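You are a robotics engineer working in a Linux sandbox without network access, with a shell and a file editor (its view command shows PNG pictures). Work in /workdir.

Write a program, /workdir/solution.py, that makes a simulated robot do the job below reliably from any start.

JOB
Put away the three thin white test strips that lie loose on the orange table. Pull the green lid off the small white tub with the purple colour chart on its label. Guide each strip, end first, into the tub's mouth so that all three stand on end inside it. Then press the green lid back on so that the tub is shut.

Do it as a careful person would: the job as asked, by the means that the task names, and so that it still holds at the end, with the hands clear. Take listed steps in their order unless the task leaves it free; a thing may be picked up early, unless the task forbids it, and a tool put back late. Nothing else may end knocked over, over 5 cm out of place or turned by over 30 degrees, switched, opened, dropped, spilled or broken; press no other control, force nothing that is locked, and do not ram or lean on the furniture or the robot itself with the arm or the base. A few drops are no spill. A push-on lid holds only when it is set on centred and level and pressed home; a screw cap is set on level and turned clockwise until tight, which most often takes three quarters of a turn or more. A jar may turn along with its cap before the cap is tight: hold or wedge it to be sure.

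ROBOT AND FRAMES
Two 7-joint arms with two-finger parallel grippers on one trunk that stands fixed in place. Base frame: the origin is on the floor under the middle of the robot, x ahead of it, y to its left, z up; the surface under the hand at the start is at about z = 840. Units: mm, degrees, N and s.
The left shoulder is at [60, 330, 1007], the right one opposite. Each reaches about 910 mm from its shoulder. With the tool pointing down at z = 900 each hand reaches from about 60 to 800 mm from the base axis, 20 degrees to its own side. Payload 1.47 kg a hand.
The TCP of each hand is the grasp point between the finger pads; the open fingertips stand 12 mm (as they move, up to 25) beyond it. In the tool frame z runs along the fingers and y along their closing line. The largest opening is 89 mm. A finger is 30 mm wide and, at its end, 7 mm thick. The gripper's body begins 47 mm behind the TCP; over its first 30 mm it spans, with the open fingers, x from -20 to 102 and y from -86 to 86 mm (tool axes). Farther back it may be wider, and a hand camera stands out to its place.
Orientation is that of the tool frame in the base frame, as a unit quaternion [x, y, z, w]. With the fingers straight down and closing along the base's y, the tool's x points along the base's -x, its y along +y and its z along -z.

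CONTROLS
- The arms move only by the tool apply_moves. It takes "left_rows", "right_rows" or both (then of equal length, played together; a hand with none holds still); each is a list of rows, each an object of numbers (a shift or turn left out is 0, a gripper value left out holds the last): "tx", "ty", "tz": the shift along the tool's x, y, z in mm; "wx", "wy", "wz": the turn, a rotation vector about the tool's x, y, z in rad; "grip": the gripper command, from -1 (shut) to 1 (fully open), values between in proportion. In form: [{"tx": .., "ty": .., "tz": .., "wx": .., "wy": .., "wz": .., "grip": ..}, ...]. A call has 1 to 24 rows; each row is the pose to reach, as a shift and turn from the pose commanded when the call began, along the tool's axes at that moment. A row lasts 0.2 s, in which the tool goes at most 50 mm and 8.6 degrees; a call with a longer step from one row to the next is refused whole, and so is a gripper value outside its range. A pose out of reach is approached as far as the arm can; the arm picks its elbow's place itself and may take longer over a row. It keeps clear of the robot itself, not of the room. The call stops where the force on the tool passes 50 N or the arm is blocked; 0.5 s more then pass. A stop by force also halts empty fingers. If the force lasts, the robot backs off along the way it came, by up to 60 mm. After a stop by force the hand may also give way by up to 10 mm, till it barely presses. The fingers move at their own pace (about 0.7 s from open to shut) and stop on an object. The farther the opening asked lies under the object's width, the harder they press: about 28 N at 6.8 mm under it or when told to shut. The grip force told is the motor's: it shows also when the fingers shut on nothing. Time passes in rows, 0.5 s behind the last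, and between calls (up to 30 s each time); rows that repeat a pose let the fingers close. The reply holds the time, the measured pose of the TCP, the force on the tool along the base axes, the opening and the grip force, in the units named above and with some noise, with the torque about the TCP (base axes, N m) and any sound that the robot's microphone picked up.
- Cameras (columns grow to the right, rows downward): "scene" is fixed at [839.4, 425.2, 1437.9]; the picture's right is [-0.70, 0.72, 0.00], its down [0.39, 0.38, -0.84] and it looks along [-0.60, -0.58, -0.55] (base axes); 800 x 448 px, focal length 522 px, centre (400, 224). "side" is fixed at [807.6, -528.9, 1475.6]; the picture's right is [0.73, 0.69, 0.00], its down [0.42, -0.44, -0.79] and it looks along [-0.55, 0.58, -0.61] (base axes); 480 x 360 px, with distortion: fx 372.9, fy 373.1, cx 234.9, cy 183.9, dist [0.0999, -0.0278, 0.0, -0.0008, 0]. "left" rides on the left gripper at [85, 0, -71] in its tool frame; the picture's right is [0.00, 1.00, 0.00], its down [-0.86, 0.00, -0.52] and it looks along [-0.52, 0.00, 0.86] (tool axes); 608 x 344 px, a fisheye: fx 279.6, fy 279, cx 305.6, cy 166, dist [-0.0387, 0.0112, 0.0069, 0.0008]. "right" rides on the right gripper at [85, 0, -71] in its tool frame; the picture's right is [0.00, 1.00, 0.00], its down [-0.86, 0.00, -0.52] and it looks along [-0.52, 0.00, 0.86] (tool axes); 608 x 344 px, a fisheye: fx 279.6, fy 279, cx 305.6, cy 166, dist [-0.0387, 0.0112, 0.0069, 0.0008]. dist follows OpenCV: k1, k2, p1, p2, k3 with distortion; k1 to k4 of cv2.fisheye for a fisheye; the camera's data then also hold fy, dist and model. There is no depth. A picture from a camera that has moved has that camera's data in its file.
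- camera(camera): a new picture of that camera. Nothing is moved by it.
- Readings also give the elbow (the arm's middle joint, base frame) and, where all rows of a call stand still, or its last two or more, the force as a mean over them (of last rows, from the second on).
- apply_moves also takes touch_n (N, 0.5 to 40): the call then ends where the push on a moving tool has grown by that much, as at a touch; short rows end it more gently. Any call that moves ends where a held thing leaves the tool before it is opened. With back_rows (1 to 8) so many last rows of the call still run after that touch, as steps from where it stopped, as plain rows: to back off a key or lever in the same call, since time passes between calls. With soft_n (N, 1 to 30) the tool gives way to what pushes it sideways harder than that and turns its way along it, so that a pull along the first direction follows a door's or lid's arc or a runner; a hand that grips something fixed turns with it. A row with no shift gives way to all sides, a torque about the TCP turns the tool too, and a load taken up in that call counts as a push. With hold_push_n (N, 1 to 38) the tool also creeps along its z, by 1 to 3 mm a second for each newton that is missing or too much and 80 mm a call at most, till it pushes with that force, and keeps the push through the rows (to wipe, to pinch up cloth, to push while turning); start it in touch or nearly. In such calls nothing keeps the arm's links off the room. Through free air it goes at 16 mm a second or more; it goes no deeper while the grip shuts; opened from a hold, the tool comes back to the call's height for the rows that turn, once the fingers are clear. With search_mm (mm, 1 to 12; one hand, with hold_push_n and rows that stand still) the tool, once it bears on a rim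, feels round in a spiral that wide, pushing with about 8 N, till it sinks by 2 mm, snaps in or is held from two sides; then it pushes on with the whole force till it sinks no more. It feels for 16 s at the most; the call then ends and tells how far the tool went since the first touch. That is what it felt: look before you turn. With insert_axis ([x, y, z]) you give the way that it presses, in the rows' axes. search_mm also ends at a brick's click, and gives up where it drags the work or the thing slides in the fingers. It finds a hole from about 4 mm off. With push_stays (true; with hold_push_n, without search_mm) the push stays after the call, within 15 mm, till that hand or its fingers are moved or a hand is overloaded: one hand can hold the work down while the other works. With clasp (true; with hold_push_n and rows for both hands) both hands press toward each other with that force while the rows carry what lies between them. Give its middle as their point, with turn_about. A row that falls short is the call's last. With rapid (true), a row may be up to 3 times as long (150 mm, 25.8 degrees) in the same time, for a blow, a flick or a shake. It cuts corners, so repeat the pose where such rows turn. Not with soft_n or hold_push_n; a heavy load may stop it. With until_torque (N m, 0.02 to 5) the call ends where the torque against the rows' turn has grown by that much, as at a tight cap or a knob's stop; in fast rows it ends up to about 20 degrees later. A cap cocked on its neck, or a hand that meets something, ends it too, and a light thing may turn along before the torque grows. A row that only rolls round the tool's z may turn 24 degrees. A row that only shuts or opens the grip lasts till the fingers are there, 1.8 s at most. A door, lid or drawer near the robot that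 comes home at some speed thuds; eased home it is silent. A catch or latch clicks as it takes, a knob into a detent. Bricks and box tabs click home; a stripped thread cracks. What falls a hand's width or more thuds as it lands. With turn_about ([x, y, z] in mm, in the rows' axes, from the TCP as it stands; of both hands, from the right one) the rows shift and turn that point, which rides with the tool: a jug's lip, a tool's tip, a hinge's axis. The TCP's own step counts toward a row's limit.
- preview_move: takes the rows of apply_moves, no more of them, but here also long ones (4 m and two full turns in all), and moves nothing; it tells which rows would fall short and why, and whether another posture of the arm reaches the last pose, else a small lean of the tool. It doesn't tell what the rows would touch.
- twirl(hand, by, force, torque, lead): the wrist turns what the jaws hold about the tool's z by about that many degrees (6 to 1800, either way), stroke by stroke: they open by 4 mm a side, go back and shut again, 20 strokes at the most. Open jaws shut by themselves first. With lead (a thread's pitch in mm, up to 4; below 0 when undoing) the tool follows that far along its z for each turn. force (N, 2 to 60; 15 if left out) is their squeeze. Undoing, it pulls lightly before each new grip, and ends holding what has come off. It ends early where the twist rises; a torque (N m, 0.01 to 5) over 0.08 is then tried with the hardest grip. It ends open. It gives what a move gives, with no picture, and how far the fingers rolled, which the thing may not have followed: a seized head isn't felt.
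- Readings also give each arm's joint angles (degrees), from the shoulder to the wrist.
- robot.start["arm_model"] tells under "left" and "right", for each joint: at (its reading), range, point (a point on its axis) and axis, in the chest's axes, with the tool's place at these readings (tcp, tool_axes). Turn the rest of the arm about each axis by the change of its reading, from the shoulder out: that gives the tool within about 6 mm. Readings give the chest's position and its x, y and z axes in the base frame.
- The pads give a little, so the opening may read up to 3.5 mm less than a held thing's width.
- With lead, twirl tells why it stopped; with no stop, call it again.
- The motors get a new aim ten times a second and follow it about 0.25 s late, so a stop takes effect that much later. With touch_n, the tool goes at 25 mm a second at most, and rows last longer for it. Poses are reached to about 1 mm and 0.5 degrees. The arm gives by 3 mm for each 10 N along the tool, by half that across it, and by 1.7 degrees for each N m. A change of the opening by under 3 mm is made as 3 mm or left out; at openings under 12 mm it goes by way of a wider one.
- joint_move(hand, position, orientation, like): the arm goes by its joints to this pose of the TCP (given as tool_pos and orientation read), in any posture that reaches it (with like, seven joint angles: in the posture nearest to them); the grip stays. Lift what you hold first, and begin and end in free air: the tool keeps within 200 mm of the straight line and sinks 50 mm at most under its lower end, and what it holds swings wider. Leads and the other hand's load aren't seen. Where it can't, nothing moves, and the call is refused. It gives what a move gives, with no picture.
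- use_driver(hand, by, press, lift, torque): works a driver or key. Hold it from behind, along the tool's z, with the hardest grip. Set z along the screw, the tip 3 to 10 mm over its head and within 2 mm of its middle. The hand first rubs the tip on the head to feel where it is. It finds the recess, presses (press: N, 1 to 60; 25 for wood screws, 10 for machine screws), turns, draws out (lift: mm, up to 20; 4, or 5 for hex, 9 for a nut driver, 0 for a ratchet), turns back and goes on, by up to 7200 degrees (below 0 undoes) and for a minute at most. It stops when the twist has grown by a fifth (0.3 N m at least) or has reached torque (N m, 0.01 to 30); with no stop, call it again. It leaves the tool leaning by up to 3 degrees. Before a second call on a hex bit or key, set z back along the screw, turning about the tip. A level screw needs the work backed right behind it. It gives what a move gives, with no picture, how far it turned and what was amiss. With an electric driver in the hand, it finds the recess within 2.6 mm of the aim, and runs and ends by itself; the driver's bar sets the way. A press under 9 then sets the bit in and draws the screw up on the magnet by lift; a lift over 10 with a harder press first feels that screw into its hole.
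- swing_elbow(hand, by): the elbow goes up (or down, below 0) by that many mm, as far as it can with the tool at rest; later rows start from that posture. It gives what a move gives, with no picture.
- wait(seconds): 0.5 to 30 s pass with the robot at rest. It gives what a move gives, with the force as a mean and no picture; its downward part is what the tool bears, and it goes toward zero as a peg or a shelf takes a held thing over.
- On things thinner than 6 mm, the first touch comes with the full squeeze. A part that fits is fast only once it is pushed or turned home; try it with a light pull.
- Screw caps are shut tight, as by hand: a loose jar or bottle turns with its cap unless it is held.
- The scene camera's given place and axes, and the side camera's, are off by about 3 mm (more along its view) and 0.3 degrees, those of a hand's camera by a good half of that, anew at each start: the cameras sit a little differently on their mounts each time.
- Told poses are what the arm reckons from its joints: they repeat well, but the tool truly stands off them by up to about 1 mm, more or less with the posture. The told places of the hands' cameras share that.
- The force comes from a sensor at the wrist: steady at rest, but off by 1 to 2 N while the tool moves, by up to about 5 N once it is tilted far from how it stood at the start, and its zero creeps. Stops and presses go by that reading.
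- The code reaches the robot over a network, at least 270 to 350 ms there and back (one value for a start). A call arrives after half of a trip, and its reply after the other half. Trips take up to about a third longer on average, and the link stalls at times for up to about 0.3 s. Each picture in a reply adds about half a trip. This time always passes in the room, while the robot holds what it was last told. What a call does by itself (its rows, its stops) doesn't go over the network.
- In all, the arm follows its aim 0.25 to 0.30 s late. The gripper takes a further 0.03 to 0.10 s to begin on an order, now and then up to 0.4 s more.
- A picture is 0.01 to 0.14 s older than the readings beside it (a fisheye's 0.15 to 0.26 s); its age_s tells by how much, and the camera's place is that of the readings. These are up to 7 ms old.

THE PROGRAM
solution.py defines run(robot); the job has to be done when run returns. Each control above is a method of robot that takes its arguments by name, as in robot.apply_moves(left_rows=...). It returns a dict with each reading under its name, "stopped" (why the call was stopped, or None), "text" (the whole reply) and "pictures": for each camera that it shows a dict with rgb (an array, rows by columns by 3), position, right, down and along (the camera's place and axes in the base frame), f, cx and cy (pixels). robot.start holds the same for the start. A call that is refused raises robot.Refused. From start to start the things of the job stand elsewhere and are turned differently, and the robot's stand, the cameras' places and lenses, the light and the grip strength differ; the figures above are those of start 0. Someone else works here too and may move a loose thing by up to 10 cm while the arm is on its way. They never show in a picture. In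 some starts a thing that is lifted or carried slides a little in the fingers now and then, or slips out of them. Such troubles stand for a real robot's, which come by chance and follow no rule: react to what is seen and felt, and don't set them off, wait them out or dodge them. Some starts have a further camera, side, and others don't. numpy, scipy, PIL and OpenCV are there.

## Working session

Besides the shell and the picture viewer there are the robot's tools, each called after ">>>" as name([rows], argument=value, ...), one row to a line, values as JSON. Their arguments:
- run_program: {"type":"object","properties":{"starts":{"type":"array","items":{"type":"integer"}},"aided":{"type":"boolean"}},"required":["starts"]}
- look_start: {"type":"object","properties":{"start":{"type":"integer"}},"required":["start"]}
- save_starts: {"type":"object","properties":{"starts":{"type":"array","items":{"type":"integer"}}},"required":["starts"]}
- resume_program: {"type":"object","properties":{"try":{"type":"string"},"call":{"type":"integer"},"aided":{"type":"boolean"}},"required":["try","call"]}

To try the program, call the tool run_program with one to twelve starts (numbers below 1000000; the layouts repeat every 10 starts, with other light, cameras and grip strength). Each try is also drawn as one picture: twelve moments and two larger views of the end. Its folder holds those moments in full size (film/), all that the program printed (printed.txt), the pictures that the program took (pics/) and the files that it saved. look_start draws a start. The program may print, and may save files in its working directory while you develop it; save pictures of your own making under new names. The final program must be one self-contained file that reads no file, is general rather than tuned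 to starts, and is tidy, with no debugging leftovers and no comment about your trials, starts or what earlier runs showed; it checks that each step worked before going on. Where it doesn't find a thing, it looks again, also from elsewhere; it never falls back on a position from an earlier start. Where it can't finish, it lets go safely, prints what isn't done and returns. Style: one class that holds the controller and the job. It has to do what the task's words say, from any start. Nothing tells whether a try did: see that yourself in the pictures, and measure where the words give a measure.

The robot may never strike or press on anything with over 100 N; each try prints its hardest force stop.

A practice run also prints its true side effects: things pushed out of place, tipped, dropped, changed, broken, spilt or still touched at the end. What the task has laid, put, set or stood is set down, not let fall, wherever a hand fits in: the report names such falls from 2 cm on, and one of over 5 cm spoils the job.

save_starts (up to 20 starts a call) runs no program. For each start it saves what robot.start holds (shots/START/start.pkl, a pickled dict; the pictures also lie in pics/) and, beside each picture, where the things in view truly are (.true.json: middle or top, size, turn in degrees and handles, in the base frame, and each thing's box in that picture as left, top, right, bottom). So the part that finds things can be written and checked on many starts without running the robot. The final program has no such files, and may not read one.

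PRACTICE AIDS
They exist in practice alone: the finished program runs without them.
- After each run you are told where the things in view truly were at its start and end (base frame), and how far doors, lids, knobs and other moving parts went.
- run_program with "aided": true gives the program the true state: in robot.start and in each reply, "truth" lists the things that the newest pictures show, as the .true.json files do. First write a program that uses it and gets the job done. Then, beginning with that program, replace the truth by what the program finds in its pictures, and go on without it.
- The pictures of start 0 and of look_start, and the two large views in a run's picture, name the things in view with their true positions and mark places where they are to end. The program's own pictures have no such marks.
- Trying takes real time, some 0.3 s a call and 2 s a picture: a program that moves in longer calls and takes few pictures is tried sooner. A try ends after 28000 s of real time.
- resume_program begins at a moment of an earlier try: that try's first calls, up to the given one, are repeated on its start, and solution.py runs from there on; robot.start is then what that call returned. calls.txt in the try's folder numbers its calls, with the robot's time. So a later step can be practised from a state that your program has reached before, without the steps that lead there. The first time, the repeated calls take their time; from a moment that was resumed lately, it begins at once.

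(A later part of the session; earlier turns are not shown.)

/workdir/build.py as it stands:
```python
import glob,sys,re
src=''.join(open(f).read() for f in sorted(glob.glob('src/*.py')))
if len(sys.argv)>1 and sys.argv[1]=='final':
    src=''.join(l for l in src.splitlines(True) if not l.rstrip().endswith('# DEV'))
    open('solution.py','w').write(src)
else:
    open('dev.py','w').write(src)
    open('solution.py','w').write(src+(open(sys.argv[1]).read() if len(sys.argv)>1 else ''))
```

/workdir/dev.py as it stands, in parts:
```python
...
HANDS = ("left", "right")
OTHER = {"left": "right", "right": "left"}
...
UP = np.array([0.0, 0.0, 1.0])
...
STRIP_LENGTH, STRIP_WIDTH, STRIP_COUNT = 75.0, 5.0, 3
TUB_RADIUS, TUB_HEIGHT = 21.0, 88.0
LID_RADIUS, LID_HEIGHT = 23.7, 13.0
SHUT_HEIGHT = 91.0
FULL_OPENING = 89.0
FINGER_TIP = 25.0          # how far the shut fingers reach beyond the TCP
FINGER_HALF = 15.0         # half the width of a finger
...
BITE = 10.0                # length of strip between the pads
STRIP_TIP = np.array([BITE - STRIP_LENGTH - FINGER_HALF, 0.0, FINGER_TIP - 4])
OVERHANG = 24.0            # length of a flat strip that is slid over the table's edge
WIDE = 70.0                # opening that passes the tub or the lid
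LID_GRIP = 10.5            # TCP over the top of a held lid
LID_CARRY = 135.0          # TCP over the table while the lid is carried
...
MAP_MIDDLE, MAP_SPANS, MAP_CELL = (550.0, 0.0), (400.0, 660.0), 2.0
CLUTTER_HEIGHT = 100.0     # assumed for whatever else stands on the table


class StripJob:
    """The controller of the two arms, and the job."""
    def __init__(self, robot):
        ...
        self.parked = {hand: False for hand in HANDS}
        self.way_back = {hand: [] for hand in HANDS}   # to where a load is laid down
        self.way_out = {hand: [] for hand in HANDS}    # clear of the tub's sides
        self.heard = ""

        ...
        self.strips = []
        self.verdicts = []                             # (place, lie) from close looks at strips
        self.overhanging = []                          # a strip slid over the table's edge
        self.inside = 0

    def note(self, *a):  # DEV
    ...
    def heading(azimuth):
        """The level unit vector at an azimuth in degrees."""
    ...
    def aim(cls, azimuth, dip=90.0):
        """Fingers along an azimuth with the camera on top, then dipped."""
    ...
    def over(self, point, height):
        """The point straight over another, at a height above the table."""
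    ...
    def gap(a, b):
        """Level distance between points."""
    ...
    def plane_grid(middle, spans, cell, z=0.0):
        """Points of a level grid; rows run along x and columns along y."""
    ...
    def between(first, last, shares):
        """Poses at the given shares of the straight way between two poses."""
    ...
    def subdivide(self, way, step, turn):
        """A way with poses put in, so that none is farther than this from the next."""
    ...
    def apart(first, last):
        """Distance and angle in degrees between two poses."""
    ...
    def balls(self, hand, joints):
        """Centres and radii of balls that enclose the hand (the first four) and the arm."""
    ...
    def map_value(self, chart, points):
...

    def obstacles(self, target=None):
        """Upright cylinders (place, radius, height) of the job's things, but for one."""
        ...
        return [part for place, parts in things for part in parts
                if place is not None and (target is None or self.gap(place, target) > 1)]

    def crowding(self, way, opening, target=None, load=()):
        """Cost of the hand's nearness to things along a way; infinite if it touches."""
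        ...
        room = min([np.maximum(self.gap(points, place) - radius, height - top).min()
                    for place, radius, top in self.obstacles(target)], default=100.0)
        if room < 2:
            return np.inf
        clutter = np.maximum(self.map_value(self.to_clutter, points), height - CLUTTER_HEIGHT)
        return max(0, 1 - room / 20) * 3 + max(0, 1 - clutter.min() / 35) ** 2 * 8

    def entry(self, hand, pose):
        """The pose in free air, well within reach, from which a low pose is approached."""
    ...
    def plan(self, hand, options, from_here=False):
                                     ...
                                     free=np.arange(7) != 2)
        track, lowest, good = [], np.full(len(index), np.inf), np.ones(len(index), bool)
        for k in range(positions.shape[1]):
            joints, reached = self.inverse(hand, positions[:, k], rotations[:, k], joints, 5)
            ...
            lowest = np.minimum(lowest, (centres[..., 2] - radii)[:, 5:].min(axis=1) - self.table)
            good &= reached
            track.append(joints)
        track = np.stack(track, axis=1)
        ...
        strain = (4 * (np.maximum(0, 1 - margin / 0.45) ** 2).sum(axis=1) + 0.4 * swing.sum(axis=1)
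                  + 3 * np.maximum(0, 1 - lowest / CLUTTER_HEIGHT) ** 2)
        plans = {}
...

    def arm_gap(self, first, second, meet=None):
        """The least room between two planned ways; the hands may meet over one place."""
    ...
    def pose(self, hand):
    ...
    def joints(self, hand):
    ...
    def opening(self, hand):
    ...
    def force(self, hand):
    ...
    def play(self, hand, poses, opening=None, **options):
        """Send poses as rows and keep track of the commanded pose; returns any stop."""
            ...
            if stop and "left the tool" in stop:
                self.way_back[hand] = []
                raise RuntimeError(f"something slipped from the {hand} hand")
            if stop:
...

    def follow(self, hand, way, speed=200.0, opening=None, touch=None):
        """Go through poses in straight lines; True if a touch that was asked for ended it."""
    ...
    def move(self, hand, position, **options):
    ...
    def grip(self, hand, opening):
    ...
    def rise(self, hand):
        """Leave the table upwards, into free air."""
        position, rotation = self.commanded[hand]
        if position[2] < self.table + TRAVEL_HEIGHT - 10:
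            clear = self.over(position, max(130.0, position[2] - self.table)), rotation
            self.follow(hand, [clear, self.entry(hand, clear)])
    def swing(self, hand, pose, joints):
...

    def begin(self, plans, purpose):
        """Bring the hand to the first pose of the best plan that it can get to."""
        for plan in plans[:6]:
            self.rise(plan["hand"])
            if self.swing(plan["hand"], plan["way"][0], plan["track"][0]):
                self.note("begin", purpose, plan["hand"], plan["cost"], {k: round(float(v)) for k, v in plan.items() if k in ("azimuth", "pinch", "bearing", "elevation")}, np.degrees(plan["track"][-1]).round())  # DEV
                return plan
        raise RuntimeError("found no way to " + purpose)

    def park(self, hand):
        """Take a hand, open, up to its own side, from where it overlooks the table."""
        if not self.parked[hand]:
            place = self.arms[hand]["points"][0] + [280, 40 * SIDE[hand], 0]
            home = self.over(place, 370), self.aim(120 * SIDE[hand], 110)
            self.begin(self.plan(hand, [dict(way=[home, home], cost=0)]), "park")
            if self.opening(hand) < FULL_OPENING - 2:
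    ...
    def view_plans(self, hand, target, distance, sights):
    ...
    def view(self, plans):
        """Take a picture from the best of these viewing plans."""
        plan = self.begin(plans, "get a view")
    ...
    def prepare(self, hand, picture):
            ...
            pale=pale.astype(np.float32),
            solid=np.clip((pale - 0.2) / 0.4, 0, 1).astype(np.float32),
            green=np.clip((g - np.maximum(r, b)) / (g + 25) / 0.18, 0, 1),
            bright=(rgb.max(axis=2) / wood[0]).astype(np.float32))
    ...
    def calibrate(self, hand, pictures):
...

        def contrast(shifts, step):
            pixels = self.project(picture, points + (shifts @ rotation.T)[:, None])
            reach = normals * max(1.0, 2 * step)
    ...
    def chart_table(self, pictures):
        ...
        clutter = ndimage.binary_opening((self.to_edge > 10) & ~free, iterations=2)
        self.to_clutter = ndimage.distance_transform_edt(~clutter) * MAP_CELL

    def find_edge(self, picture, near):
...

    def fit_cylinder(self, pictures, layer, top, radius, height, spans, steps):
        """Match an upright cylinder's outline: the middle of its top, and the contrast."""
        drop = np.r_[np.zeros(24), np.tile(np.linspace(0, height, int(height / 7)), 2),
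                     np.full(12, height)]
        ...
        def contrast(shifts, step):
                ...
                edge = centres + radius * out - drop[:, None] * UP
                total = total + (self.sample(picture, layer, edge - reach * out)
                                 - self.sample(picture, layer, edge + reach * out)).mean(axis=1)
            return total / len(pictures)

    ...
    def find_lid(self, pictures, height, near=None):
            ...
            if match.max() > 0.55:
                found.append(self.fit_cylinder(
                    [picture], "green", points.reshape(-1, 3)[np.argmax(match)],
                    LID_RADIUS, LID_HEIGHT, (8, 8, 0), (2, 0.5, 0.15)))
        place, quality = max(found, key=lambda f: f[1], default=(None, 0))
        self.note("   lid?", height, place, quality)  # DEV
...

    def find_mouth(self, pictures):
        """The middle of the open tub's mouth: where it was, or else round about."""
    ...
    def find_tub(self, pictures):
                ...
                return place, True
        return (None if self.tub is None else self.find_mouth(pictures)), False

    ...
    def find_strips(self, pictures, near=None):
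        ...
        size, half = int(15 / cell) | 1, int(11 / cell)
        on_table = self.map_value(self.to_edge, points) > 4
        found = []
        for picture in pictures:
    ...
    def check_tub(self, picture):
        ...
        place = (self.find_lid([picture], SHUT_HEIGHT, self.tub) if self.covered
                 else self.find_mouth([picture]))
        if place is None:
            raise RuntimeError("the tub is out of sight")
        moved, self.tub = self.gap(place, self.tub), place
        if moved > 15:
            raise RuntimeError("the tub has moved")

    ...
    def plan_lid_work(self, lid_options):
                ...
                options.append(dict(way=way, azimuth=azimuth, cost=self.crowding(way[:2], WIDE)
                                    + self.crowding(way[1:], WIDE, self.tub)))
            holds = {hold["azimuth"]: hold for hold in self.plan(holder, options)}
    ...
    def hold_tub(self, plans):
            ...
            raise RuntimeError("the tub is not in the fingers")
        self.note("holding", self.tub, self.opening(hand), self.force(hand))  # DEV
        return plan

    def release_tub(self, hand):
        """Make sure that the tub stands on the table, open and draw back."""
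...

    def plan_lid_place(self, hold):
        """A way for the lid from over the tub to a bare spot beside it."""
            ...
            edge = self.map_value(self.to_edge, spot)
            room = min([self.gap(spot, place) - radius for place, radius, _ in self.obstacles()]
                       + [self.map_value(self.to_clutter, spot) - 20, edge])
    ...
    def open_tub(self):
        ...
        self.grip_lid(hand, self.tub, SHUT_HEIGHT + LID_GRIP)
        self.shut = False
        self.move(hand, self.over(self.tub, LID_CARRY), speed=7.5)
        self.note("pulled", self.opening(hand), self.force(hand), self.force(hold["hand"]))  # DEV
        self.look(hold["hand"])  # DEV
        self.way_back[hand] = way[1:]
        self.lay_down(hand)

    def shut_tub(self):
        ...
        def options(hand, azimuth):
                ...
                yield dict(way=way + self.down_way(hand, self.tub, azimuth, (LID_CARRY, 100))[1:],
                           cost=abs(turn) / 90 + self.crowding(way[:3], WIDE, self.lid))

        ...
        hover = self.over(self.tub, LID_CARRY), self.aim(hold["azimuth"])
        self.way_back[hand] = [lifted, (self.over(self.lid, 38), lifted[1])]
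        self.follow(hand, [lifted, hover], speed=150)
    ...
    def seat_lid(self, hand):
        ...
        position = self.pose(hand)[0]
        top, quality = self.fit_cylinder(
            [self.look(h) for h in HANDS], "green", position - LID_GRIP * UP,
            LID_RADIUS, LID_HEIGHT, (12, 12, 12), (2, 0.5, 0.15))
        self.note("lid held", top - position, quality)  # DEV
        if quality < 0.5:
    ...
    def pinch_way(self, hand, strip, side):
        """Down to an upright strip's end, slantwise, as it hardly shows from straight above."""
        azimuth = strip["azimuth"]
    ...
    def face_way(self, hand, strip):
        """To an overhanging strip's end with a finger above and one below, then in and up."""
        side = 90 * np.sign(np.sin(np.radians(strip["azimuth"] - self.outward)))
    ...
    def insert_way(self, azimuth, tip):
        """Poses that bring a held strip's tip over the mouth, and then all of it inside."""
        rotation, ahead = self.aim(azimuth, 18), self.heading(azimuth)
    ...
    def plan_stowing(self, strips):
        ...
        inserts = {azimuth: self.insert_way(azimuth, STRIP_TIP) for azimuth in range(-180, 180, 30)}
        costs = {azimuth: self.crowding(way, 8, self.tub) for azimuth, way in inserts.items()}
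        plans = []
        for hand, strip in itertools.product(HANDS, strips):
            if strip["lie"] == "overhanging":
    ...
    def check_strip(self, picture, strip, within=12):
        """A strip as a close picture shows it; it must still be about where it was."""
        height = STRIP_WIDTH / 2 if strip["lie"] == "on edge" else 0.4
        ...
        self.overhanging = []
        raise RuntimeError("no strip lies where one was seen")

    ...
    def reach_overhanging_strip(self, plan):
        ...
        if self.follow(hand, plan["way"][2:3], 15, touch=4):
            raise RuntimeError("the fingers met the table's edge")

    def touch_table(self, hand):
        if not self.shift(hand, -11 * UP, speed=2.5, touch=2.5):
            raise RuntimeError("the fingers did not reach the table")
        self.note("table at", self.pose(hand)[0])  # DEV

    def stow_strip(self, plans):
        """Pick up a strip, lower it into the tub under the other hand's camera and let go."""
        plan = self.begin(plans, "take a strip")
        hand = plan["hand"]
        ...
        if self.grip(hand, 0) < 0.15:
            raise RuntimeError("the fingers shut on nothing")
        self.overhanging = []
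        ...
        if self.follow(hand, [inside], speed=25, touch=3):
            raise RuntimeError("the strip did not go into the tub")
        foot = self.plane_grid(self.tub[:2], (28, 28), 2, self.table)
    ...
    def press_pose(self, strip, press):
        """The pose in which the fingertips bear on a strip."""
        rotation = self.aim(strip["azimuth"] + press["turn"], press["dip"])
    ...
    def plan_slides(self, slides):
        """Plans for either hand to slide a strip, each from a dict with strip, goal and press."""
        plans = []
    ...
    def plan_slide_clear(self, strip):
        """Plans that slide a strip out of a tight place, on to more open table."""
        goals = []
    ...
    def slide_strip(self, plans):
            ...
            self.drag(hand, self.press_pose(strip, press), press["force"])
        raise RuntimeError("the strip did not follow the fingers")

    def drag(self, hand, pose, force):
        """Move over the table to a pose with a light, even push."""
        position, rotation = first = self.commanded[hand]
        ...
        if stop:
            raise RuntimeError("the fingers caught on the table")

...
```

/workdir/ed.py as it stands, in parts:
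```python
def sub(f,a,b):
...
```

```bash
cd /workdir && python3 - <<'E'
from ed import *
# ---- head / init
sub('00','''CLUTTER_HEIGHT = 100.0     # assumed for whatever else stands on the table
''','''LOW_CLUTTER, TALL_CLUTTER = 100.0, 280.0   # likely and possible heights of other things
''')
sub(10,'''        self.way_back = {hand: [] for hand in HANDS}   # to where a load is laid down
        self.way_out = {hand: [] for hand in HANDS}    # clear of the tub's sides
''','''        self.way_back = {hand: [] for hand in HANDS}   # to where a load is set down
        self.way_out = {hand: [] for hand in HANDS}    # from there into free air
        self.begun, self.failed = [], []               # the plans of this step, and of failed ones
''')
sub(10,'''        self.verdicts = []                             # (place, lie) from close looks at strips
        self.overhanging = []                          # a strip slid over the table's edge
''','''        self.dismissed = []                            # places where no strip could be had
''')
# ---- planning
sub(30,"self.gap(place, target) > 1)]","self.gap(place, target) > 15)]")
sub(30,'''    def crowding(self,''','''    def clutter_cost(self, points, radii=0.0):
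        """Cost of the nearness of a row of balls to the other things on the table."""
        aside = self.map_value(self.to_clutter, points) - radii
        above = points[..., 2] - radii - self.table
        return sum(weight * np.maximum(0, 1 - np.maximum(aside, above - height) / 35) ** 2
                   for height, weight in ((LOW_CLUTTER, 8), (TALL_CLUTTER, 0.1))).max(axis=-1)

    def crowding(self,''')
sub(30,'''        if room < 2:
            return np.inf
        clutter = np.maximum(self.map_value(self.to_clutter, points), height - CLUTTER_HEIGHT)
        return max(0, 1 - room / 20) * 3 + max(0, 1 - clutter.min() / 35) ** 2 * 8
''','''        return np.inf if room < 2 else 3 * max(0, 1 - room / 20) + self.clutter_cost(points)
''')
sub(30,'''        track, lowest, good = [], np.full(len(index), np.inf), np.ones(len(index), bool)
''','''        track, lowest, clutter, good = [], np.inf, 0.0, True
        for on_the_way in np.linspace(self.joints(hand), joints, 5)[1:-1]:
            clutter = np.maximum(clutter, self.clutter_cost(*self.balls(hand, on_the_way)))
''')
sub(30,'''            good &= reached
''','''            clutter = np.maximum(clutter, self.clutter_cost(centres[:, 4:], radii[4:]))
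            good &= reached
''')
sub(30,"+ 3 * np.maximum(0, 1 - lowest / CLUTTER_HEIGHT) ** 2)","+ 3 * np.maximum(0, 1 - lowest / LOW_CLUTTER) ** 2 + clutter)")
# ---- motion
sub(40,'''                self.way_back[hand] = []
''','''                self.way_back[hand], self.way_out[hand] = [], []
''')
func(40,'begin','''
    def begin(self, plans, purpose):
        """Bring a hand to the first pose of the best plan, shunning those that have failed."""
        def cost(plan):
            return plan["cost"] + sum(np.abs(plan["track"][k] - failed["track"][k]).max() < 0.15
                                      for failed in self.failed for k in (0, -1))

        for plan in sorted(plans, key=cost)[:6]:
            self.rise(plan["hand"])
            if self.swing(plan["hand"], plan["way"][0], plan["track"][0]):
                self.note("begin", purpose, plan["hand"], plan["cost"], {k: round(float(v)) for k, v in plan.items() if k in ("azimuth", "pinch", "bearing", "elevation")}, np.degrees(plan["track"][-1]).round())  # DEV
                self.begun.append(plan)
                return plan
        raise RuntimeError("found no way to " + purpose)
''')
sub(40,'''        """Take a picture from the best of these viewing plans."""''','''        """Take a picture by the best of these viewing plans."""''')
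# ---- pictures
sub(50,'''            solid=np.clip((pale - 0.2) / 0.4, 0, 1).astype(np.float32),
''','')
# ---- finding
sub(60,'''        self.to_clutter = ndimage.distance_transform_edt(~clutter) * MAP_CELL
''','''        front = np.where(clutter.any(axis=0), clutter.argmax(axis=0), len(clutter))
        self.raw_clutter = clutter  # DEV
        # Glass hardly shows, so the gaps in a row of other things count as taken too.
        taken = row >= ndimage.grey_opening(front, int(640 / MAP_CELL), mode="constant", cval=len(row))
        self.to_clutter = MAP_CELL * (ndimage.distance_transform_edt(~taken)
                                      - ndimage.distance_transform_edt(taken))
''')
sub(60,'''    def fit_cylinder(self, pictures, layer, top, radius, height, spans, steps):
        """Match an upright cylinder's outline: the middle of its top, and the contrast."""
''','''    def fit_cylinder(self, pictures, thing, top, spans, steps):
        """Match the outline of the upright tub or lid: the middle of its top, and the contrast."""
        radius, height = (LID_RADIUS, LID_HEIGHT) if thing == "lid" else (TUB_RADIUS, TUB_HEIGHT)
''')
sub(60,'''        def contrast(shifts, step):
            total, reach''','''        def step_up(picture, inner, outer):
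            if thing == "lid":
                return self.sample(picture, "green", inner) - self.sample(picture, "green", outer)
            change = np.abs(self.sample(picture, "pale", inner) - self.sample(picture, "pale", outer))
            return (1 - self.sample(picture, "orange", inner)) * np.minimum(1, change / 0.4)

        def contrast(shifts, step):
            total, reach''')
sub(60,'''                total = total + (self.sample(picture, layer, edge - reach * out)
                                 - self.sample(picture, layer, edge + reach * out)).mean(axis=1)
''','''                total = total + step_up(picture, edge - reach * out, edge + reach * out).mean(axis=1)
''')
sub(60,'''                found.append(self.fit_cylinder(
                    [picture], "green", points.reshape(-1, 3)[np.argmax(match)],
                    LID_RADIUS, LID_HEIGHT, (8, 8, 0), (2, 0.5, 0.15)))
''','''                top = points.reshape(-1, 3)[np.argmax(match)]
                found.append(self.fit_cylinder([picture], "lid", top, (8, 8, 0), (2, 0.5, 0.15)))
''')
func(60,'find_mouth','''
    def find_mouth(self, pictures, spans):
        """The middle of the open tub's mouth, sought ever farther round where it was."""
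        found, top = [], self.over(self.tub, TUB_HEIGHT)
        for span in spans:
            steps = (2, 0.5, 0.15) if span < 50 else (4, 1, 0.25)
            found += [self.fit_cylinder([picture], "tub", top, (span, span, 0), steps)
                      for picture in pictures]
            place, quality = max(found, key=lambda f: f[1])
            if quality > 0.8:
                break
        self.note("   mouth?", span, place, quality)  # DEV
        return place if quality > 0.52 else None
''')
sub(60,"self.find_mouth(pictures)), False","self.find_mouth(pictures, (12, 150))), False")
sub(60,'''        on_table = self.map_value(self.to_edge, points) > 4
''','''        on_table = ((self.map_value(self.to_edge, points) > 4)
                    & (self.map_value(self.to_clutter, points) > -10))
''')
# ---- job
func(70,'survey','''
    def doubts(self, strip):
        return sum(self.gap(strip["centre"], place) < 14 for place in self.dismissed)

    def survey(self):
        """Find the tub, the lid and the loose strips, from more places if any is missing."""
        pictures, strips = [self.look(hand) for hand in HANDS], []
        new, further = pictures[:], self.further_views()
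        while new:
            self.chart_table(new)
            tub, self.covered = self.find_tub(pictures)
            self.tub = self.tub if tub is None else tub
            self.lid = None if self.covered else self.find_lid(pictures, LID_HEIGHT)
            self.chart_table([])
            strips += [strip for strip in self.find_strips(new)
                       if self.doubts(strip) < (3 if self.inside < STRIP_COUNT else 1)
                       and all(self.gap(strip["centre"], s["centre"]) > 14 for s in strips)]
            self.strips = sorted(strips, key=self.doubts)
            if (tub is not None and (self.covered or self.lid is not None)
                    and len(strips) + self.inside >= STRIP_COUNT):
                break
            new = list(itertools.islice(further, 1))
            pictures += new
        self.note("survey", self.tub, self.covered, self.lid, len(strips), self.inside)  # DEV
        self.stand_back()
        if tub is None:
            raise RuntimeError("the tub is not in sight")
''')
sub(70,"else self.find_mouth([picture]))","else self.find_mouth([picture], [20]))")
sub(70,'raise RuntimeError("the tub is out of sight")','raise RuntimeError("the tub is not where it was")')
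sub(70,'''        self.note("holding",''','''        position, rotation = self.commanded[hand]
        self.way_back[hand] = [(position - 25 * UP, rotation)]
        self.note("holding",''')
import re
s=open('src/70_job.py').read(); a=s.index('    def release_tub'); b=s.index('    def plan_lid_place'); open('src/70_job.py','w').write(s[:a]+s[b:])
sub(70,'''        self.way_back[hand] = way[1:]
        self.lay_down(hand)
''','''        if "pop" not in self.heard and abs(self.force(hand)[2]) > 5:
            self.move(hand, self.over(self.tub, SHUT_HEIGHT + LID_GRIP), speed=7.5)
            raise RuntimeError("the lid did not come off")
        self.way_back[hand] = way[1:] + [(self.over(way[2][0], 15), way[2][1])]
        self.let_go(hand)
''')
sub(70,'''        self.shut = False
''','''        self.shut, self.heard = False, ""
''')
sub(70,"self.way_back[hand] = [lifted, (self.over(self.lid, 38), lifted[1])]","self.way_back[hand] = [(self.over(self.lid, h), lifted[1]) for h in (LID_CARRY, 38, 15)]")
sub(70,'''        top, quality = self.fit_cylinder(
            [self.look(h) for h in HANDS], "green", position - LID_GRIP * UP,
            LID_RADIUS, LID_HEIGHT, (12, 12, 12), (2, 0.5, 0.15))
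''','''        top, quality = self.fit_cylinder([self.look(h) for h in HANDS], "lid",
                                         position - LID_GRIP * UP, (12, 12, 12), (2, 0.5, 0.15))
''')
E
cat > src/80_strips.py <<'E'

    # ------------------------------------------------------------ the strips

    def hidden(self, strip, sight):
        """The share of a strip that the tub hides from a camera in the given direction."""
        points = strip["centre"] + np.linspace(-40, 40, 9)[:, None] * self.heading(strip["azimuth"])
        rays = np.linspace(points, points + sight * TUB_HEIGHT / sight[2], 12)
        return (self.gap(rays, self.tub) < TUB_RADIUS + 6).any(axis=0).mean()

    def inspect(self, guess):
        """Take a close, steep look at a strip; its breadth then tells how it lies."""
        sights = []
        for turn in (-120, -90, -60, 60, 90, 120):
            bearing = guess["azimuth"] + turn
            hidden = self.hidden(guess, -self.aim(bearing + 180, 73)[:, 2])
            sights.append((bearing, 73, abs(abs(turn) - 90) / 60 + 20 * hidden))
        picture = self.view([plan for hand in HANDS
                             for plan in self.view_plans(hand, guess["centre"], 240, sights)])
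        self.dismissed.append(guess["centre"])
        strip = self.check_strip(picture, guess, 25)
        self.dismissed.pop()
        guess.update(strip)
        self.stand_back()
        return strip

    def check_strip(self, picture, strip, within):
        """A strip as a close picture shows it; it must still be about where it was."""
        guesses = self.find_strips([picture], strip["centre"])
        for seen in sorted(guesses, key=lambda guess: self.gap(guess["centre"], strip["centre"])):
            flat = seen["width"] * seen["level"] > 3.4
            if flat:
                seen = self.trace_strip(picture, self.over(seen["centre"], 0), seen["azimuth"]) or seen
            turn = (seen["azimuth"] - strip["azimuth"] + 90) % 180 - 90
            if max(self.gap(seen["centre"], strip["centre"]), abs(turn)) < within:
                return dict(centre=seen["centre"], azimuth=strip["azimuth"] + turn, flat=flat)
        raise RuntimeError("no strip lies where one was seen")

    def pinch_way(self, hand, strip, side):
        """Down to an upright strip's end, slantwise, as it hardly shows from straight above."""
        azimuth = strip["azimuth"]
        place = strip["centre"] + (STRIP_LENGTH / 2 + FINGER_HALF - BITE) * self.heading(azimuth)
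        way = [(self.over(place + aside * self.heading(azimuth + side), height), self.aim(azimuth))
               for aside, height in ((14, FINGER_TIP + 8), (0, FINGER_TIP + 4), (0, 170))]
        return [self.entry(hand, way[0])] + way

    def face_way(self, hand, strip):
        """To an overhanging strip's end with a finger above and one below, then in and up."""
        side = 90 * np.sign(np.sin(np.radians(strip["azimuth"] - self.outward)))
        x, z = self.heading(strip["azimuth"]), self.aim(strip["azimuth"] + side, 24)[:, 2]
        rotation = np.column_stack([x, np.cross(z, x), z])
        place = self.over(strip["centre"] - STRIP_LENGTH / 2 * x, 2.5) - rotation @ STRIP_TIP
        inward = -self.heading(self.outward)
        way = [(place + shift, rotation)
               for shift in (-30 * z, 0, 30 * inward + 40 * UP, 90 * inward + 165 * UP)]
        return [self.entry(hand, way[0])] + way

    def insert_way(self, azimuth, tip):
        """Poses that bring a held strip's tip over the mouth, and then all of it inside."""
        rotation, ahead = self.aim(azimuth, 18), self.heading(azimuth)
        corner = rotation @ [-FINGER_HALF, 0, FINGER_TIP]
        return [(self.over(self.tub, TUB_HEIGHT + 18) - rotation @ tip, rotation),
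                (self.over(self.tub, TUB_HEIGHT - 7) + 9 * ahead - corner, rotation)]

    def plan_watching(self):
        """Plans for each hand to look at the tub's mouth from the side."""
        sights = []
        for bearing, elevation in itertools.product(range(-180, 180, 20), (35, 45, 55)):
            behind = self.tub - 140 / np.tan(np.radians(elevation - 8)) * self.heading(bearing)
            bare = min(self.map_value(self.to_edge, behind), self.map_value(self.to_clutter, behind))
            sights.append((bearing, elevation, abs(elevation - 45) / 15 + np.clip(1 - bare / 30, 0, 1)))
        views = {hand: self.view_plans(hand, self.over(self.tub, 90), 260, sights) for hand in HANDS}
        for view in views["left"] + views["right"]:
            view["swing"] = dict(view, track=np.vstack(
                [np.linspace(self.joints(view["hand"]), view["track"][0], 8), view["track"]]))
        return views

    def plan_stowing(self, strip, views):
        """Plans for either hand to take a strip into the tub, with views for the other hand."""
        inserts = {azimuth: self.insert_way(azimuth, STRIP_TIP) for azimuth in range(-180, 180, 30)}
        costs = {azimuth: self.crowding(way, 8, self.tub) for azimuth, way in inserts.items()}
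        plans = []
        for hand in HANDS:
            if strip["flat"]:
                picks = [dict(way=self.face_way(hand, strip))]
            else:
                ends = strip, dict(strip, azimuth=strip["azimuth"] + 180)
                picks = [dict(way=self.pinch_way(hand, end, side), strip=end, side=side)
                         for end in ends for side in (90, -90)]
            options = []
            for pick in picks:
                cost = self.crowding(pick["way"], 46, strip["centre"])
                options += [dict(pick, way=pick["way"] + insert, azimuth=azimuth,
                                 cost=cost + costs[azimuth]) for azimuth, insert in inserts.items()
                            if self.apart(pick["way"][-1], insert[0])[1] < 150]
            for plan in self.plan(hand, options):
                stay, watch = dict(plan, track=plan["track"][-4:]), []
                for view in views[OTHER[hand]]:
                    turn = abs((view["bearing"] - plan["azimuth"] + 180) % 360 - 180)
                    room = self.arm_gap(stay, view["swing"]) if 25 < turn < 135 else 0
                    if room > 20:
                        watch.append(dict(view, cost=view["cost"] + abs(turn - 85) / 40 + 50 / room))
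                if watch:
                    cost = plan["cost"] + min(view["cost"] for view in watch) + 2 / len(watch)
                    plans.append(dict(plan, watch=watch, cost=cost))
        return sorted(plans, key=lambda plan: plan["cost"])

    def touch_table(self, hand):
        if not self.shift(hand, -11 * UP, speed=2.5, touch=2.5):
            raise RuntimeError("the fingers did not reach the table")
        self.note("table at", self.pose(hand)[0])  # DEV

    def take_upright_strip(self, plans):
        """Come down astride a strip's end, feel for the table, and stow the strip."""
        plan = self.begin(plans, "take a strip")
        hand = plan["hand"]
        self.follow(hand, plan["way"][1:2], 120, opening=46)
        strip = self.check_strip(self.look(hand), plan["strip"], 10)
        if strip["flat"]:
            raise RuntimeError("the strip has fallen flat")
        self.follow(hand, self.pinch_way(hand, strip, plan["side"])[2:3], 60)
        self.grip(hand, 16)
        self.touch_table(hand)
        self.shift(hand, 0.6 * UP)
        self.stow_strip(plan)

    def take_overhanging_strip(self, plans, strip):
        """Come down in front of the table, bring the fingers round a strip's end, and stow it."""
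        plan = self.begin(plans, "take a strip")
        hand = plan["hand"]
        way = self.face_way(hand, strip)
        self.follow(hand, way[1:2], 120, opening=24)
        self.way_out[hand] = way[1::-1]
        if self.follow(hand, way[2:3], 15, touch=4):
            raise RuntimeError("the fingers met the table's edge")
        self.look(hand)  # DEV
        self.stow_strip(dict(plan, way=way + plan["way"][-2:]))

    def stow_strip(self, plan):
        """Grip a strip, lower it into the tub under the other hand's camera and let go."""
        hand = plan["hand"]
        if self.grip(hand, 0) < 0.15:
            raise RuntimeError("the fingers shut on nothing")
        position, rotation = self.commanded[hand]
        carry = plan["way"][3:-1]
        self.way_back[hand] = carry[-2::-1] + [(position + h * UP, rotation) for h in (6, 0.5)]
        self.follow(hand, carry, speed=150)
        self.way_back[hand].insert(0, carry[-1])

        before = self.view(plan["watch"])
        self.check_tub(before)
        tip = self.find_held_strip(before, hand)
        hover, inside = self.insert_way(plan["azimuth"], STRIP_TIP if tip is None else tip)
        self.follow(hand, [hover], speed=60)
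        if self.opening(hand) < 0.15:
            self.way_back[hand], self.way_out[hand] = [], []
            raise RuntimeError("the strip is gone from the fingers")
        if self.follow(hand, [inside], speed=25, touch=3):
            raise RuntimeError("the strip did not go into the tub")
        foot = self.plane_grid(self.tub[:2], (28, 28), 2, self.table)
        change = (self.sample(self.look(OTHER[hand]), "orange", foot)
                  - self.sample(before, "orange", foot))
        self.note("   foot", np.abs(change).mean(), self.opening(hand))  # DEV
        if np.abs(change).mean() > 0.2:
            raise RuntimeError("the tub has moved")
        self.way_back[hand], self.way_out[hand] = [], []
        self.grip(hand, 8)
        self.inside += 1
        self.shift(hand, 85 * UP, speed=80)

    # ------------------------------------------------- strips that lie flat

    def press_pose(self, strip, press):
        """The pose in which the fingertips bear on a strip."""
        rotation = self.aim(strip["azimuth"] + press["turn"])
        spot = self.over(strip["centre"] + press["along"] * self.heading(strip["azimuth"]), 0)
        return spot - rotation @ [press["aside"], 0, FINGER_TIP], rotation

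    def plan_slides(self, slides):
        """Plans for either hand to slide a strip, each from a dict with strip, goal and press."""
        plans = []
        for hand in HANDS:
            options = []
            for slide in slides:
                strip, press = slide["strip"], slide["press"]
                first, last = self.press_pose(strip, press), self.press_pose(slide["goal"], press)
                if self.map_value(self.to_edge, first[0]) < 15:
                    continue
                above = [(position + SLIDE_LOOK * UP, rotation) for position, rotation in (first, last)]
                way = [self.entry(hand, first), above[0], first, last, above[1]]
                load = [(strip["centre"] + s * self.heading(strip["azimuth"]) - first[0]) @ first[1]
                        for s in (-40, -25, 25, 40)]
                under_way = self.between(first, last, (0.15, 1))
                crowding = max(self.crowding(way, press["opening"], strip["centre"]),
                               self.crowding(under_way, press["opening"], strip["centre"], load))
                distance, turn = self.apart(first, last)
                options.append(dict(slide, way=way,
                                    cost=slide["cost"] + distance / 100 + turn / 90 + crowding))
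            plans += self.plan(hand, options)
        return sorted(plans, key=lambda plan: plan["cost"])

    def plan_slide_to_edge(self, strip, views):
        """Plans that leave a strip's end over the table's edge, with plans to stow it from there."""
        along, slides = self.heading(self.outward + 90), []
        nearest = self.edge + along * ((strip["centre"] - self.edge) @ along)
        for offset, slant, end in itertools.product(range(-300, 301, 50), (-45, 45), (0, 180)):
            edge, azimuth = nearest + offset * along, self.outward + slant
            goal = dict(centre=edge + (OVERHANG - STRIP_LENGTH / 2) * self.heading(azimuth),
                        azimuth=azimuth, flat=True, edge=edge)
            if self.map_value(self.to_edge, edge - 50 * self.heading(self.outward)) > 40:
                slides.append(dict(strip=dict(strip, azimuth=strip["azimuth"] + end), goal=goal,
                                   press=dict(along=-8, aside=0, turn=2 * slant, opening=24), cost=0))
        others, plans = self.strips, []
        self.strips = [other for other in others if self.gap(other["centre"], strip["centre"]) > 1]
        for plan in self.plan_slides(slides)[:24]:
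            stowing = self.plan_stowing(plan["goal"], views)
            if stowing:
                plans.append(dict(plan, stowing=stowing, cost=plan["cost"] + stowing[0]["cost"]))
        return plans

    def plan_slide_clear(self, strip):
        """Plans that slide a strip out of a tight place, on to more open table."""
        goals = []
        for bearing in range(0, 360, 30):
            centre = strip["centre"] + 80 * self.heading(bearing)
            room = min([self.gap(centre, place) for place, _, _ in self.obstacles(strip["centre"])]
                       + [self.map_value(self.to_clutter, centre)])
            if min(room, self.map_value(self.to_edge, centre)) > 40:
                goals.append((dict(strip, centre=centre), 400 / room))
        return self.plan_slides([
            dict(strip=strip, goal=goal, cost=cost + abs(along) / 25 - aside / 10,
                 press=dict(along=along, aside=aside, turn=turn, opening=0))
            for goal, cost in sorted(goals, key=lambda goal: goal[1])[:5]
            for along in (-28, 0, 28) for aside in (0, -10) for turn in range(0, 360, 45)])

    def slide_strip(self, plans):
        """Slide a strip in short legs, looking after each; at the table's edge, take it."""
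        plan = self.begin(plans, "slide a strip")
        hand, strip, goal, press = (plan[key] for key in ("hand", "strip", "goal", "press"))
        self.note("   slide", strip, goal, press)  # DEV
        for leg in range(9):
            position, rotation = self.press_pose(strip, press)
            self.follow(hand, [(position + SLIDE_LOOK * UP, rotation)], 100, press["opening"])
            picture = self.look(hand)
            strip = self.check_strip(picture, strip, 40 if leg else 10)
            rest = self.over(goal["centre"], 0) - self.over(strip["centre"], 0)
            turn = (goal["azimuth"] - strip["azimuth"] + 180) % 360 - 180
            distance = np.linalg.norm(rest)
            if "edge" not in goal:
                if distance < 35:
                    return
            elif distance > 185:
                rest, turn = rest * 130 / distance, turn * 130 / distance
            elif distance > 70 or abs(turn) > 20:
                rest *= max(0, 1 - 40 / distance)
            else:
                rest += self.find_edge(picture, goal["edge"]) - goal["edge"]
                self.note("   edge", self.find_edge(picture, goal["edge"]), goal["edge"], rest, turn)  # DEV
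                if abs(rest @ self.heading(self.outward)) < 2.2 and abs(turn) < 6:
                    self.stand_back()
                    return self.take_overhanging_strip(plan["stowing"], strip)
            position, rotation = self.press_pose(strip, press)
            self.follow(hand, [(position + h * UP, rotation) for h in (SLIDE_LOOK - 10, 5)], 80)
            self.touch_table(hand)
            strip = dict(strip, centre=strip["centre"] + rest, azimuth=strip["azimuth"] + turn)
            self.drag(hand, self.press_pose(strip, press))
        raise RuntimeError("the strip did not follow the fingers")

    def drag(self, hand, pose):
        """Move over the table to a pose with a light, even push."""
        position, rotation = first = self.commanded[hand]
        poses = self.subdivide([first, (np.r_[pose[0][:2], position[2]], pose[1])], 4.5, 5)
        stop = self.play(hand, [first] * 4 + poses, hold_push_n=6.5, touch_n=15)
        self.note("dragged", self.pose(hand)[0], self.force(hand), stop)  # DEV
        self.shift(hand, 25 * UP, speed=40)
        self.commanded[hand] = self.pose(hand)
        if stop:
            raise RuntimeError("the fingers caught on the table")

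    def fetch_strip(self, strip):
        """Stow a strip, first sliding it to where it can be gripped if need be."""
        views = self.plan_watching()
        plans = [] if strip["flat"] else self.plan_stowing(strip, views)
        if plans:
            return self.take_upright_strip(plans)
        plans = self.plan_slide_to_edge(strip, views) or self.plan_slide_clear(strip)
        if not plans:
            self.dismissed.append(strip["centre"])
        return self.slide_strip(plans)
E
cat > src/90_run.py <<'E'

    # --------------------------------------------------------------- the job

    def let_go(self, hand):
        """Take a hand's load along its way back, set it on the table, open and draw clear."""
        way, self.way_back[hand] = self.way_back[hand], []
        self.follow(hand, way[:-1], speed=150)
        self.follow(hand, way[-1:], speed=5, touch=3)
        if way: self.note("set down", hand, self.pose(hand)[0])  # DEV
        if self.state[hand + "_finger_force"] > 5:
            self.grip(hand, min(self.opening(hand) + 22, FULL_OPENING))
        way, self.way_out[hand] = self.way_out[hand], []
        self.follow(hand, way, speed=120)

    def stand_back(self):
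        """Let go of everything, the tub last, and park the hands."""
        for hand in sorted(HANDS, key=lambda h: (bool(self.way_out[h]), bool(self.way_back[h]))):
            self.let_go(hand)
            self.park(hand)

    def advance(self):
        """Survey the table and do what comes next; False if nothing is left to do."""
        self.stand_back()
        self.survey()
        strip = self.inspect(self.strips[0]) if self.strips else None
        if self.covered and self.shut and strip is None:
            return False
        self.begun = []
        if self.covered:
            self.open_tub()
        elif strip:
            self.fetch_strip(strip)
        else:
            self.shut_tub()
        return True

    def run(self):
        self.get_ready()
        setbacks = 0
        for _ in range(18):
            if setbacks >= 7:
                break
            try:
                if not self.advance():
                    break
            except (RuntimeError, self.robot.Refused) as trouble:
                setbacks += 1
                self.failed += self.begun
                self.note("SETBACK", trouble)  # DEV
                print("Setback:", trouble)
            self.begun = []
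        self.stand_back()
        print("inside", self.inside, "shut", self.shut)


def run(robot):
    StripJob(robot).run()
E
python3 - <<'E'
from ed import *
sub('00','WIDE = 70.0 ','SLIDE_LOOK = 80.0          # fingertips over a strip that is looked at between slides\nWIDE = 70.0 ')
sub(80,'''        others, plans = self.strips, []
        self.strips = [other for other in others if self.gap(other["centre"], strip["centre"]) > 1]
''','''        plans = []
''')
sub(80,'''        guess.update(strip)
''','')
sub(80,'''cost = self.crowding(pick["way"], 46, strip["centre"])''','''cost = self.crowding(pick["way"], 46)''')
sub(80,'''                crowding = max(self.crowding(way, press["opening"], strip["centre"]),
                               self.crowding(under_way, press["opening"], strip["centre"], load))''','''                crowding = max(self.crowding(way, press["opening"]),
                               self.crowding(under_way, press["opening"], load=load))''')
sub(80,'self.obstacles(strip["centre"])','self.obstacles()')
sub(90,'''            self.fetch_strip(strip)''','''            del self.strips[0]      # the others stay, as things to keep clear of
            self.fetch_strip(strip)''')
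func(30,'obstacles','''
    def obstacles(self, but=None):
        """Upright cylinders (place, radius, height) round the strips, the tub and the lid."""
        things = dict(tub=(self.tub, LID_RADIUS if self.covered else TUB_RADIUS, SHUT_HEIGHT),
                      lid=(self.lid, LID_RADIUS, LID_HEIGHT))
        return [thing for name, thing in things.items() if name != but and thing[0] is not None] + [
            (strip["centre"] + s * self.heading(strip["azimuth"]), 6, STRIP_WIDTH)
            for strip in self.strips for s in (-32, -16, 0, 16, 32)]
''')
sub(30,"opening, target=None, load=()","opening, but=None, load=()")
sub(30,"self.obstacles(target)","self.obstacles(but)")
sub(70,"WIDE, self.tub)))",'WIDE, but="tub")))')
sub(70,"WIDE, self.lid))",'WIDE, but="lid"))')
sub(80,"self.crowding(way, 8, self.tub)",'self.crowding(way, 8, but="tub")')
E
python3 build.py; grep -n "CLUTTER_HEIGHT\|lay_down\|release_tub\|overhanging\b" dev.py; grep -h "heard" runs/023_start*/log.txt | grep -o "'heard': '[a-z ,]*'" | sort | uniq -c
cat > t4.py <<'E'
from off import *
def scene(run,st,n,covered=False):
    j0=start(st%20); j0.chart_table([j0.prepare(h,j0.state['pictures'][h]) for h in HANDS])
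    j,p=snap(run,st,n); _,q=snap(run,st,n+1); j.bare=j0.bare; j.quiet=1
    j.chart_table([snap(run,st,k)[1] for k in (2,3)]+[p,q]); j.tub,j.covered=j.find_tub([p,q]); j.lid=None if j.covered else j.find_lid([p,q],13); j.chart_table([])
    j.strips=j.find_strips([p,q]); j.quiet=0; return j
def mapim(j):
    im=np.zeros(j.bare.shape+(3,),np.uint8); im[j.to_edge>0]=(60,90,200); im[j.to_clutter<0]//=2; im[j.raw_clutter]=255
    return cv2.resize(im[::-1,::-1],None,fx=.6,fy=.6,interpolation=cv2.INTER_AREA)
if __name__=='__main__':
    cv2.imwrite('view/a.png',mont([mapim(scene(r,s,2)) for r,s in [(17,0)]+[(23,s) for s in range(1,6)]],3))
E
python3 t4.py
```

```text
1024:        """To an overhanging strip's end with a finger above and one below, then in and up."""
      6 'heard': 'pop'
      3 'heard': 'snap'
      2 'heard': 'thud'
```

View /workdir/view/a.png

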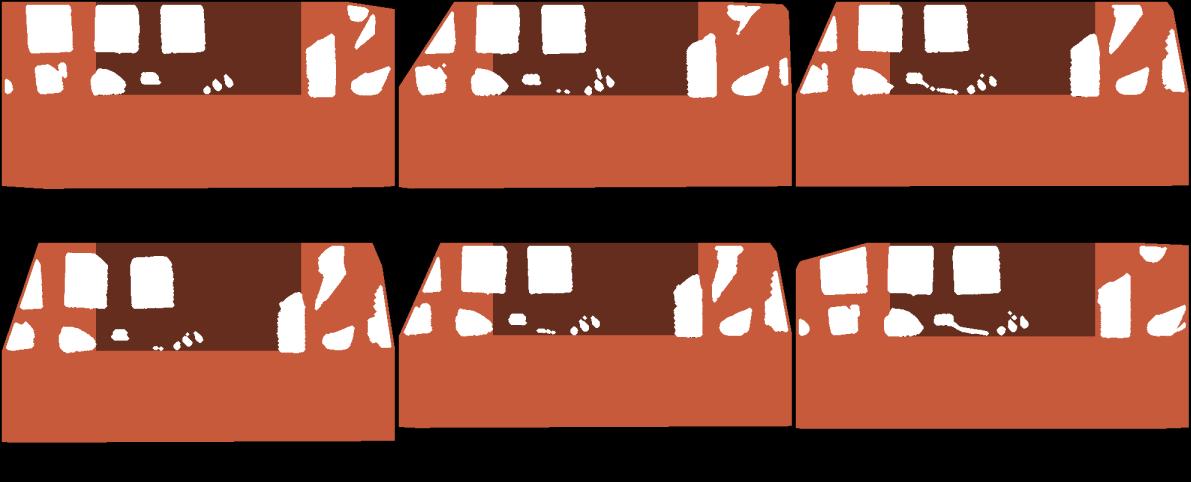

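```bash
cd /workdir && python3 - <<'E'
from ed import *
sub(60,', int(640 / MAP_CELL), mode="constant", cval=len(row))',', int(640 / MAP_CELL))')
E
python3 build.py; cat > t10.py <<'E'
from t4 import *
for r,s in [(17,0)]+[(23,s) for s in range(1,6)]:
    j=scene(r,s,2); t=time.time()
    P=j.plan_lid_work(lambda hand, azimuth: [dict(way=j.down_way(hand, j.tub, azimuth, (LID_CARRY, SHUT_HEIGHT)), cost=0)])
    print(s,j.tub[:2],[(p['hand'][0],p['azimuth'],round(float(p['cost']),1)) for p in P[:4]],round(time.time()-t,1))
for a in ((23,1,28),(17,2,24),(23,2,44),(23,2,36),(23,5,14)):
    j=scene(*a); t=time.time(); V=j.plan_watching(); S=j.strips; print(a,'watch',round(time.time()-t,1))
    for s in S:
        j.strips=[o for o in S if o is not s]; s['flat']=s['level']>.55
        for name,f in (('edge',lambda:j.plan_slide_to_edge(s,V)),('clear',lambda:j.plan_slide_clear(s))) if s['flat'] else (('pinch',lambda:j.plan_stowing(s,V)),):
            t=time.time(); P=sorted(f(),key=lambda p:p['cost'])
            print('  ',s['centre'][:2],name,len(P),round(time.time()-t,1),[(p['hand'][0],round(float(p['cost']),1),*([p['goal']['centre'][:2].round(),list(p['press'].values())] if 'goal' in p else [p['azimuth']])) for p in P[:2]])
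E
python3 t10.py
```

```text
0 [431.85  53.3 ] [('r', 90, 3.9), ('r', 0, 4.2), ('l', -90, 4.9), ('r', 105, 5.2)] 0.5
1 [376.8  146.65] [('r', 105, 3.5), ('r', 120, 3.6), ('r', 15, 3.8), ('r', 90, 4.3)] 0.5
2 [559.2  255.45] [('r', 30, 6.6), ('r', 60, 7.6), ('r', 75, 8.1), ('r', 90, 24.1)] 0.5
3 [419.85 148.5 ] [('r', 15, 3.8), ('r', 30, 5.2), ('r', 75, 5.4), ('r', 105, 5.7)] 0.5
4 [458.15 153.2 ] [('r', 15, 4.0), ('r', 75, 4.8), ('l', -75, 4.9), ('r', 105, 5.1)] 0.5
5 [358.35 189.15] [('r', 105, 3.6), ('r', 15, 3.7), ('r', 30, 4.5), ('r', 90, 4.5)] 0.5
(23, 1, 28) watch 0.7
   [408.63 149.44] edge 0 0.2 []
   [408.63 149.44] clear 28 1.2 [('l', 7.4, array([478., 189.]), [28, 0, 315, 0]), ('r', 7.4, array([489., 149.]), [28, 0, 315, 0])]
(17, 2, 24) watch 0.6
   [524.81 243.66] edge 0 0.4 []
   [524.81 243.66] clear 24 1.8 [('l', 6.6, array([456., 204.]), [-28, 0, 135, 0]), ('l', 6.6, array([445., 244.]), [-28, 0, 135, 0])]
   [481.65 -16.68] edge 12 5.8 [('r', 6.4, array([340., 123.]), [-8, 0, -90, 24]), ('r', 7.4, array([340.,  73.]), [-8, 0, -90, 24])]
   [481.65 -16.68] clear 434 3.8 [('l', 2.9, array([402., -17.]), [0, 0, 180, 0]), ('l', 2.9, array([402., -17.]), [0, 0, 135, 0])]Traceback (most recent call last):
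  File "/workdir/t10.py", line 7, in <module>
    j=scene(*a); t=time.time(); V=j.plan_watching(); S=j.strips; print(a,'watch',round(time.time()-t,1))
                                  ~~~~~~~~~~~~~~~^^
  File "/workdir/dev.py", line 1045, in plan_watching
    behind = self.tub - 140 / np.tan(np.radians(elevation - 8)) * self.heading(bearing)
             ~~~~~~~~~^~~~~~~~~~~~~~~~~~~~~~~~~~~~~~~~~~~~~~~~~~~~~~~~~~~~~~~~~~~~~~~~~
TypeError: unsupported operand type(s) for -: 'NoneType' and 'float'
```

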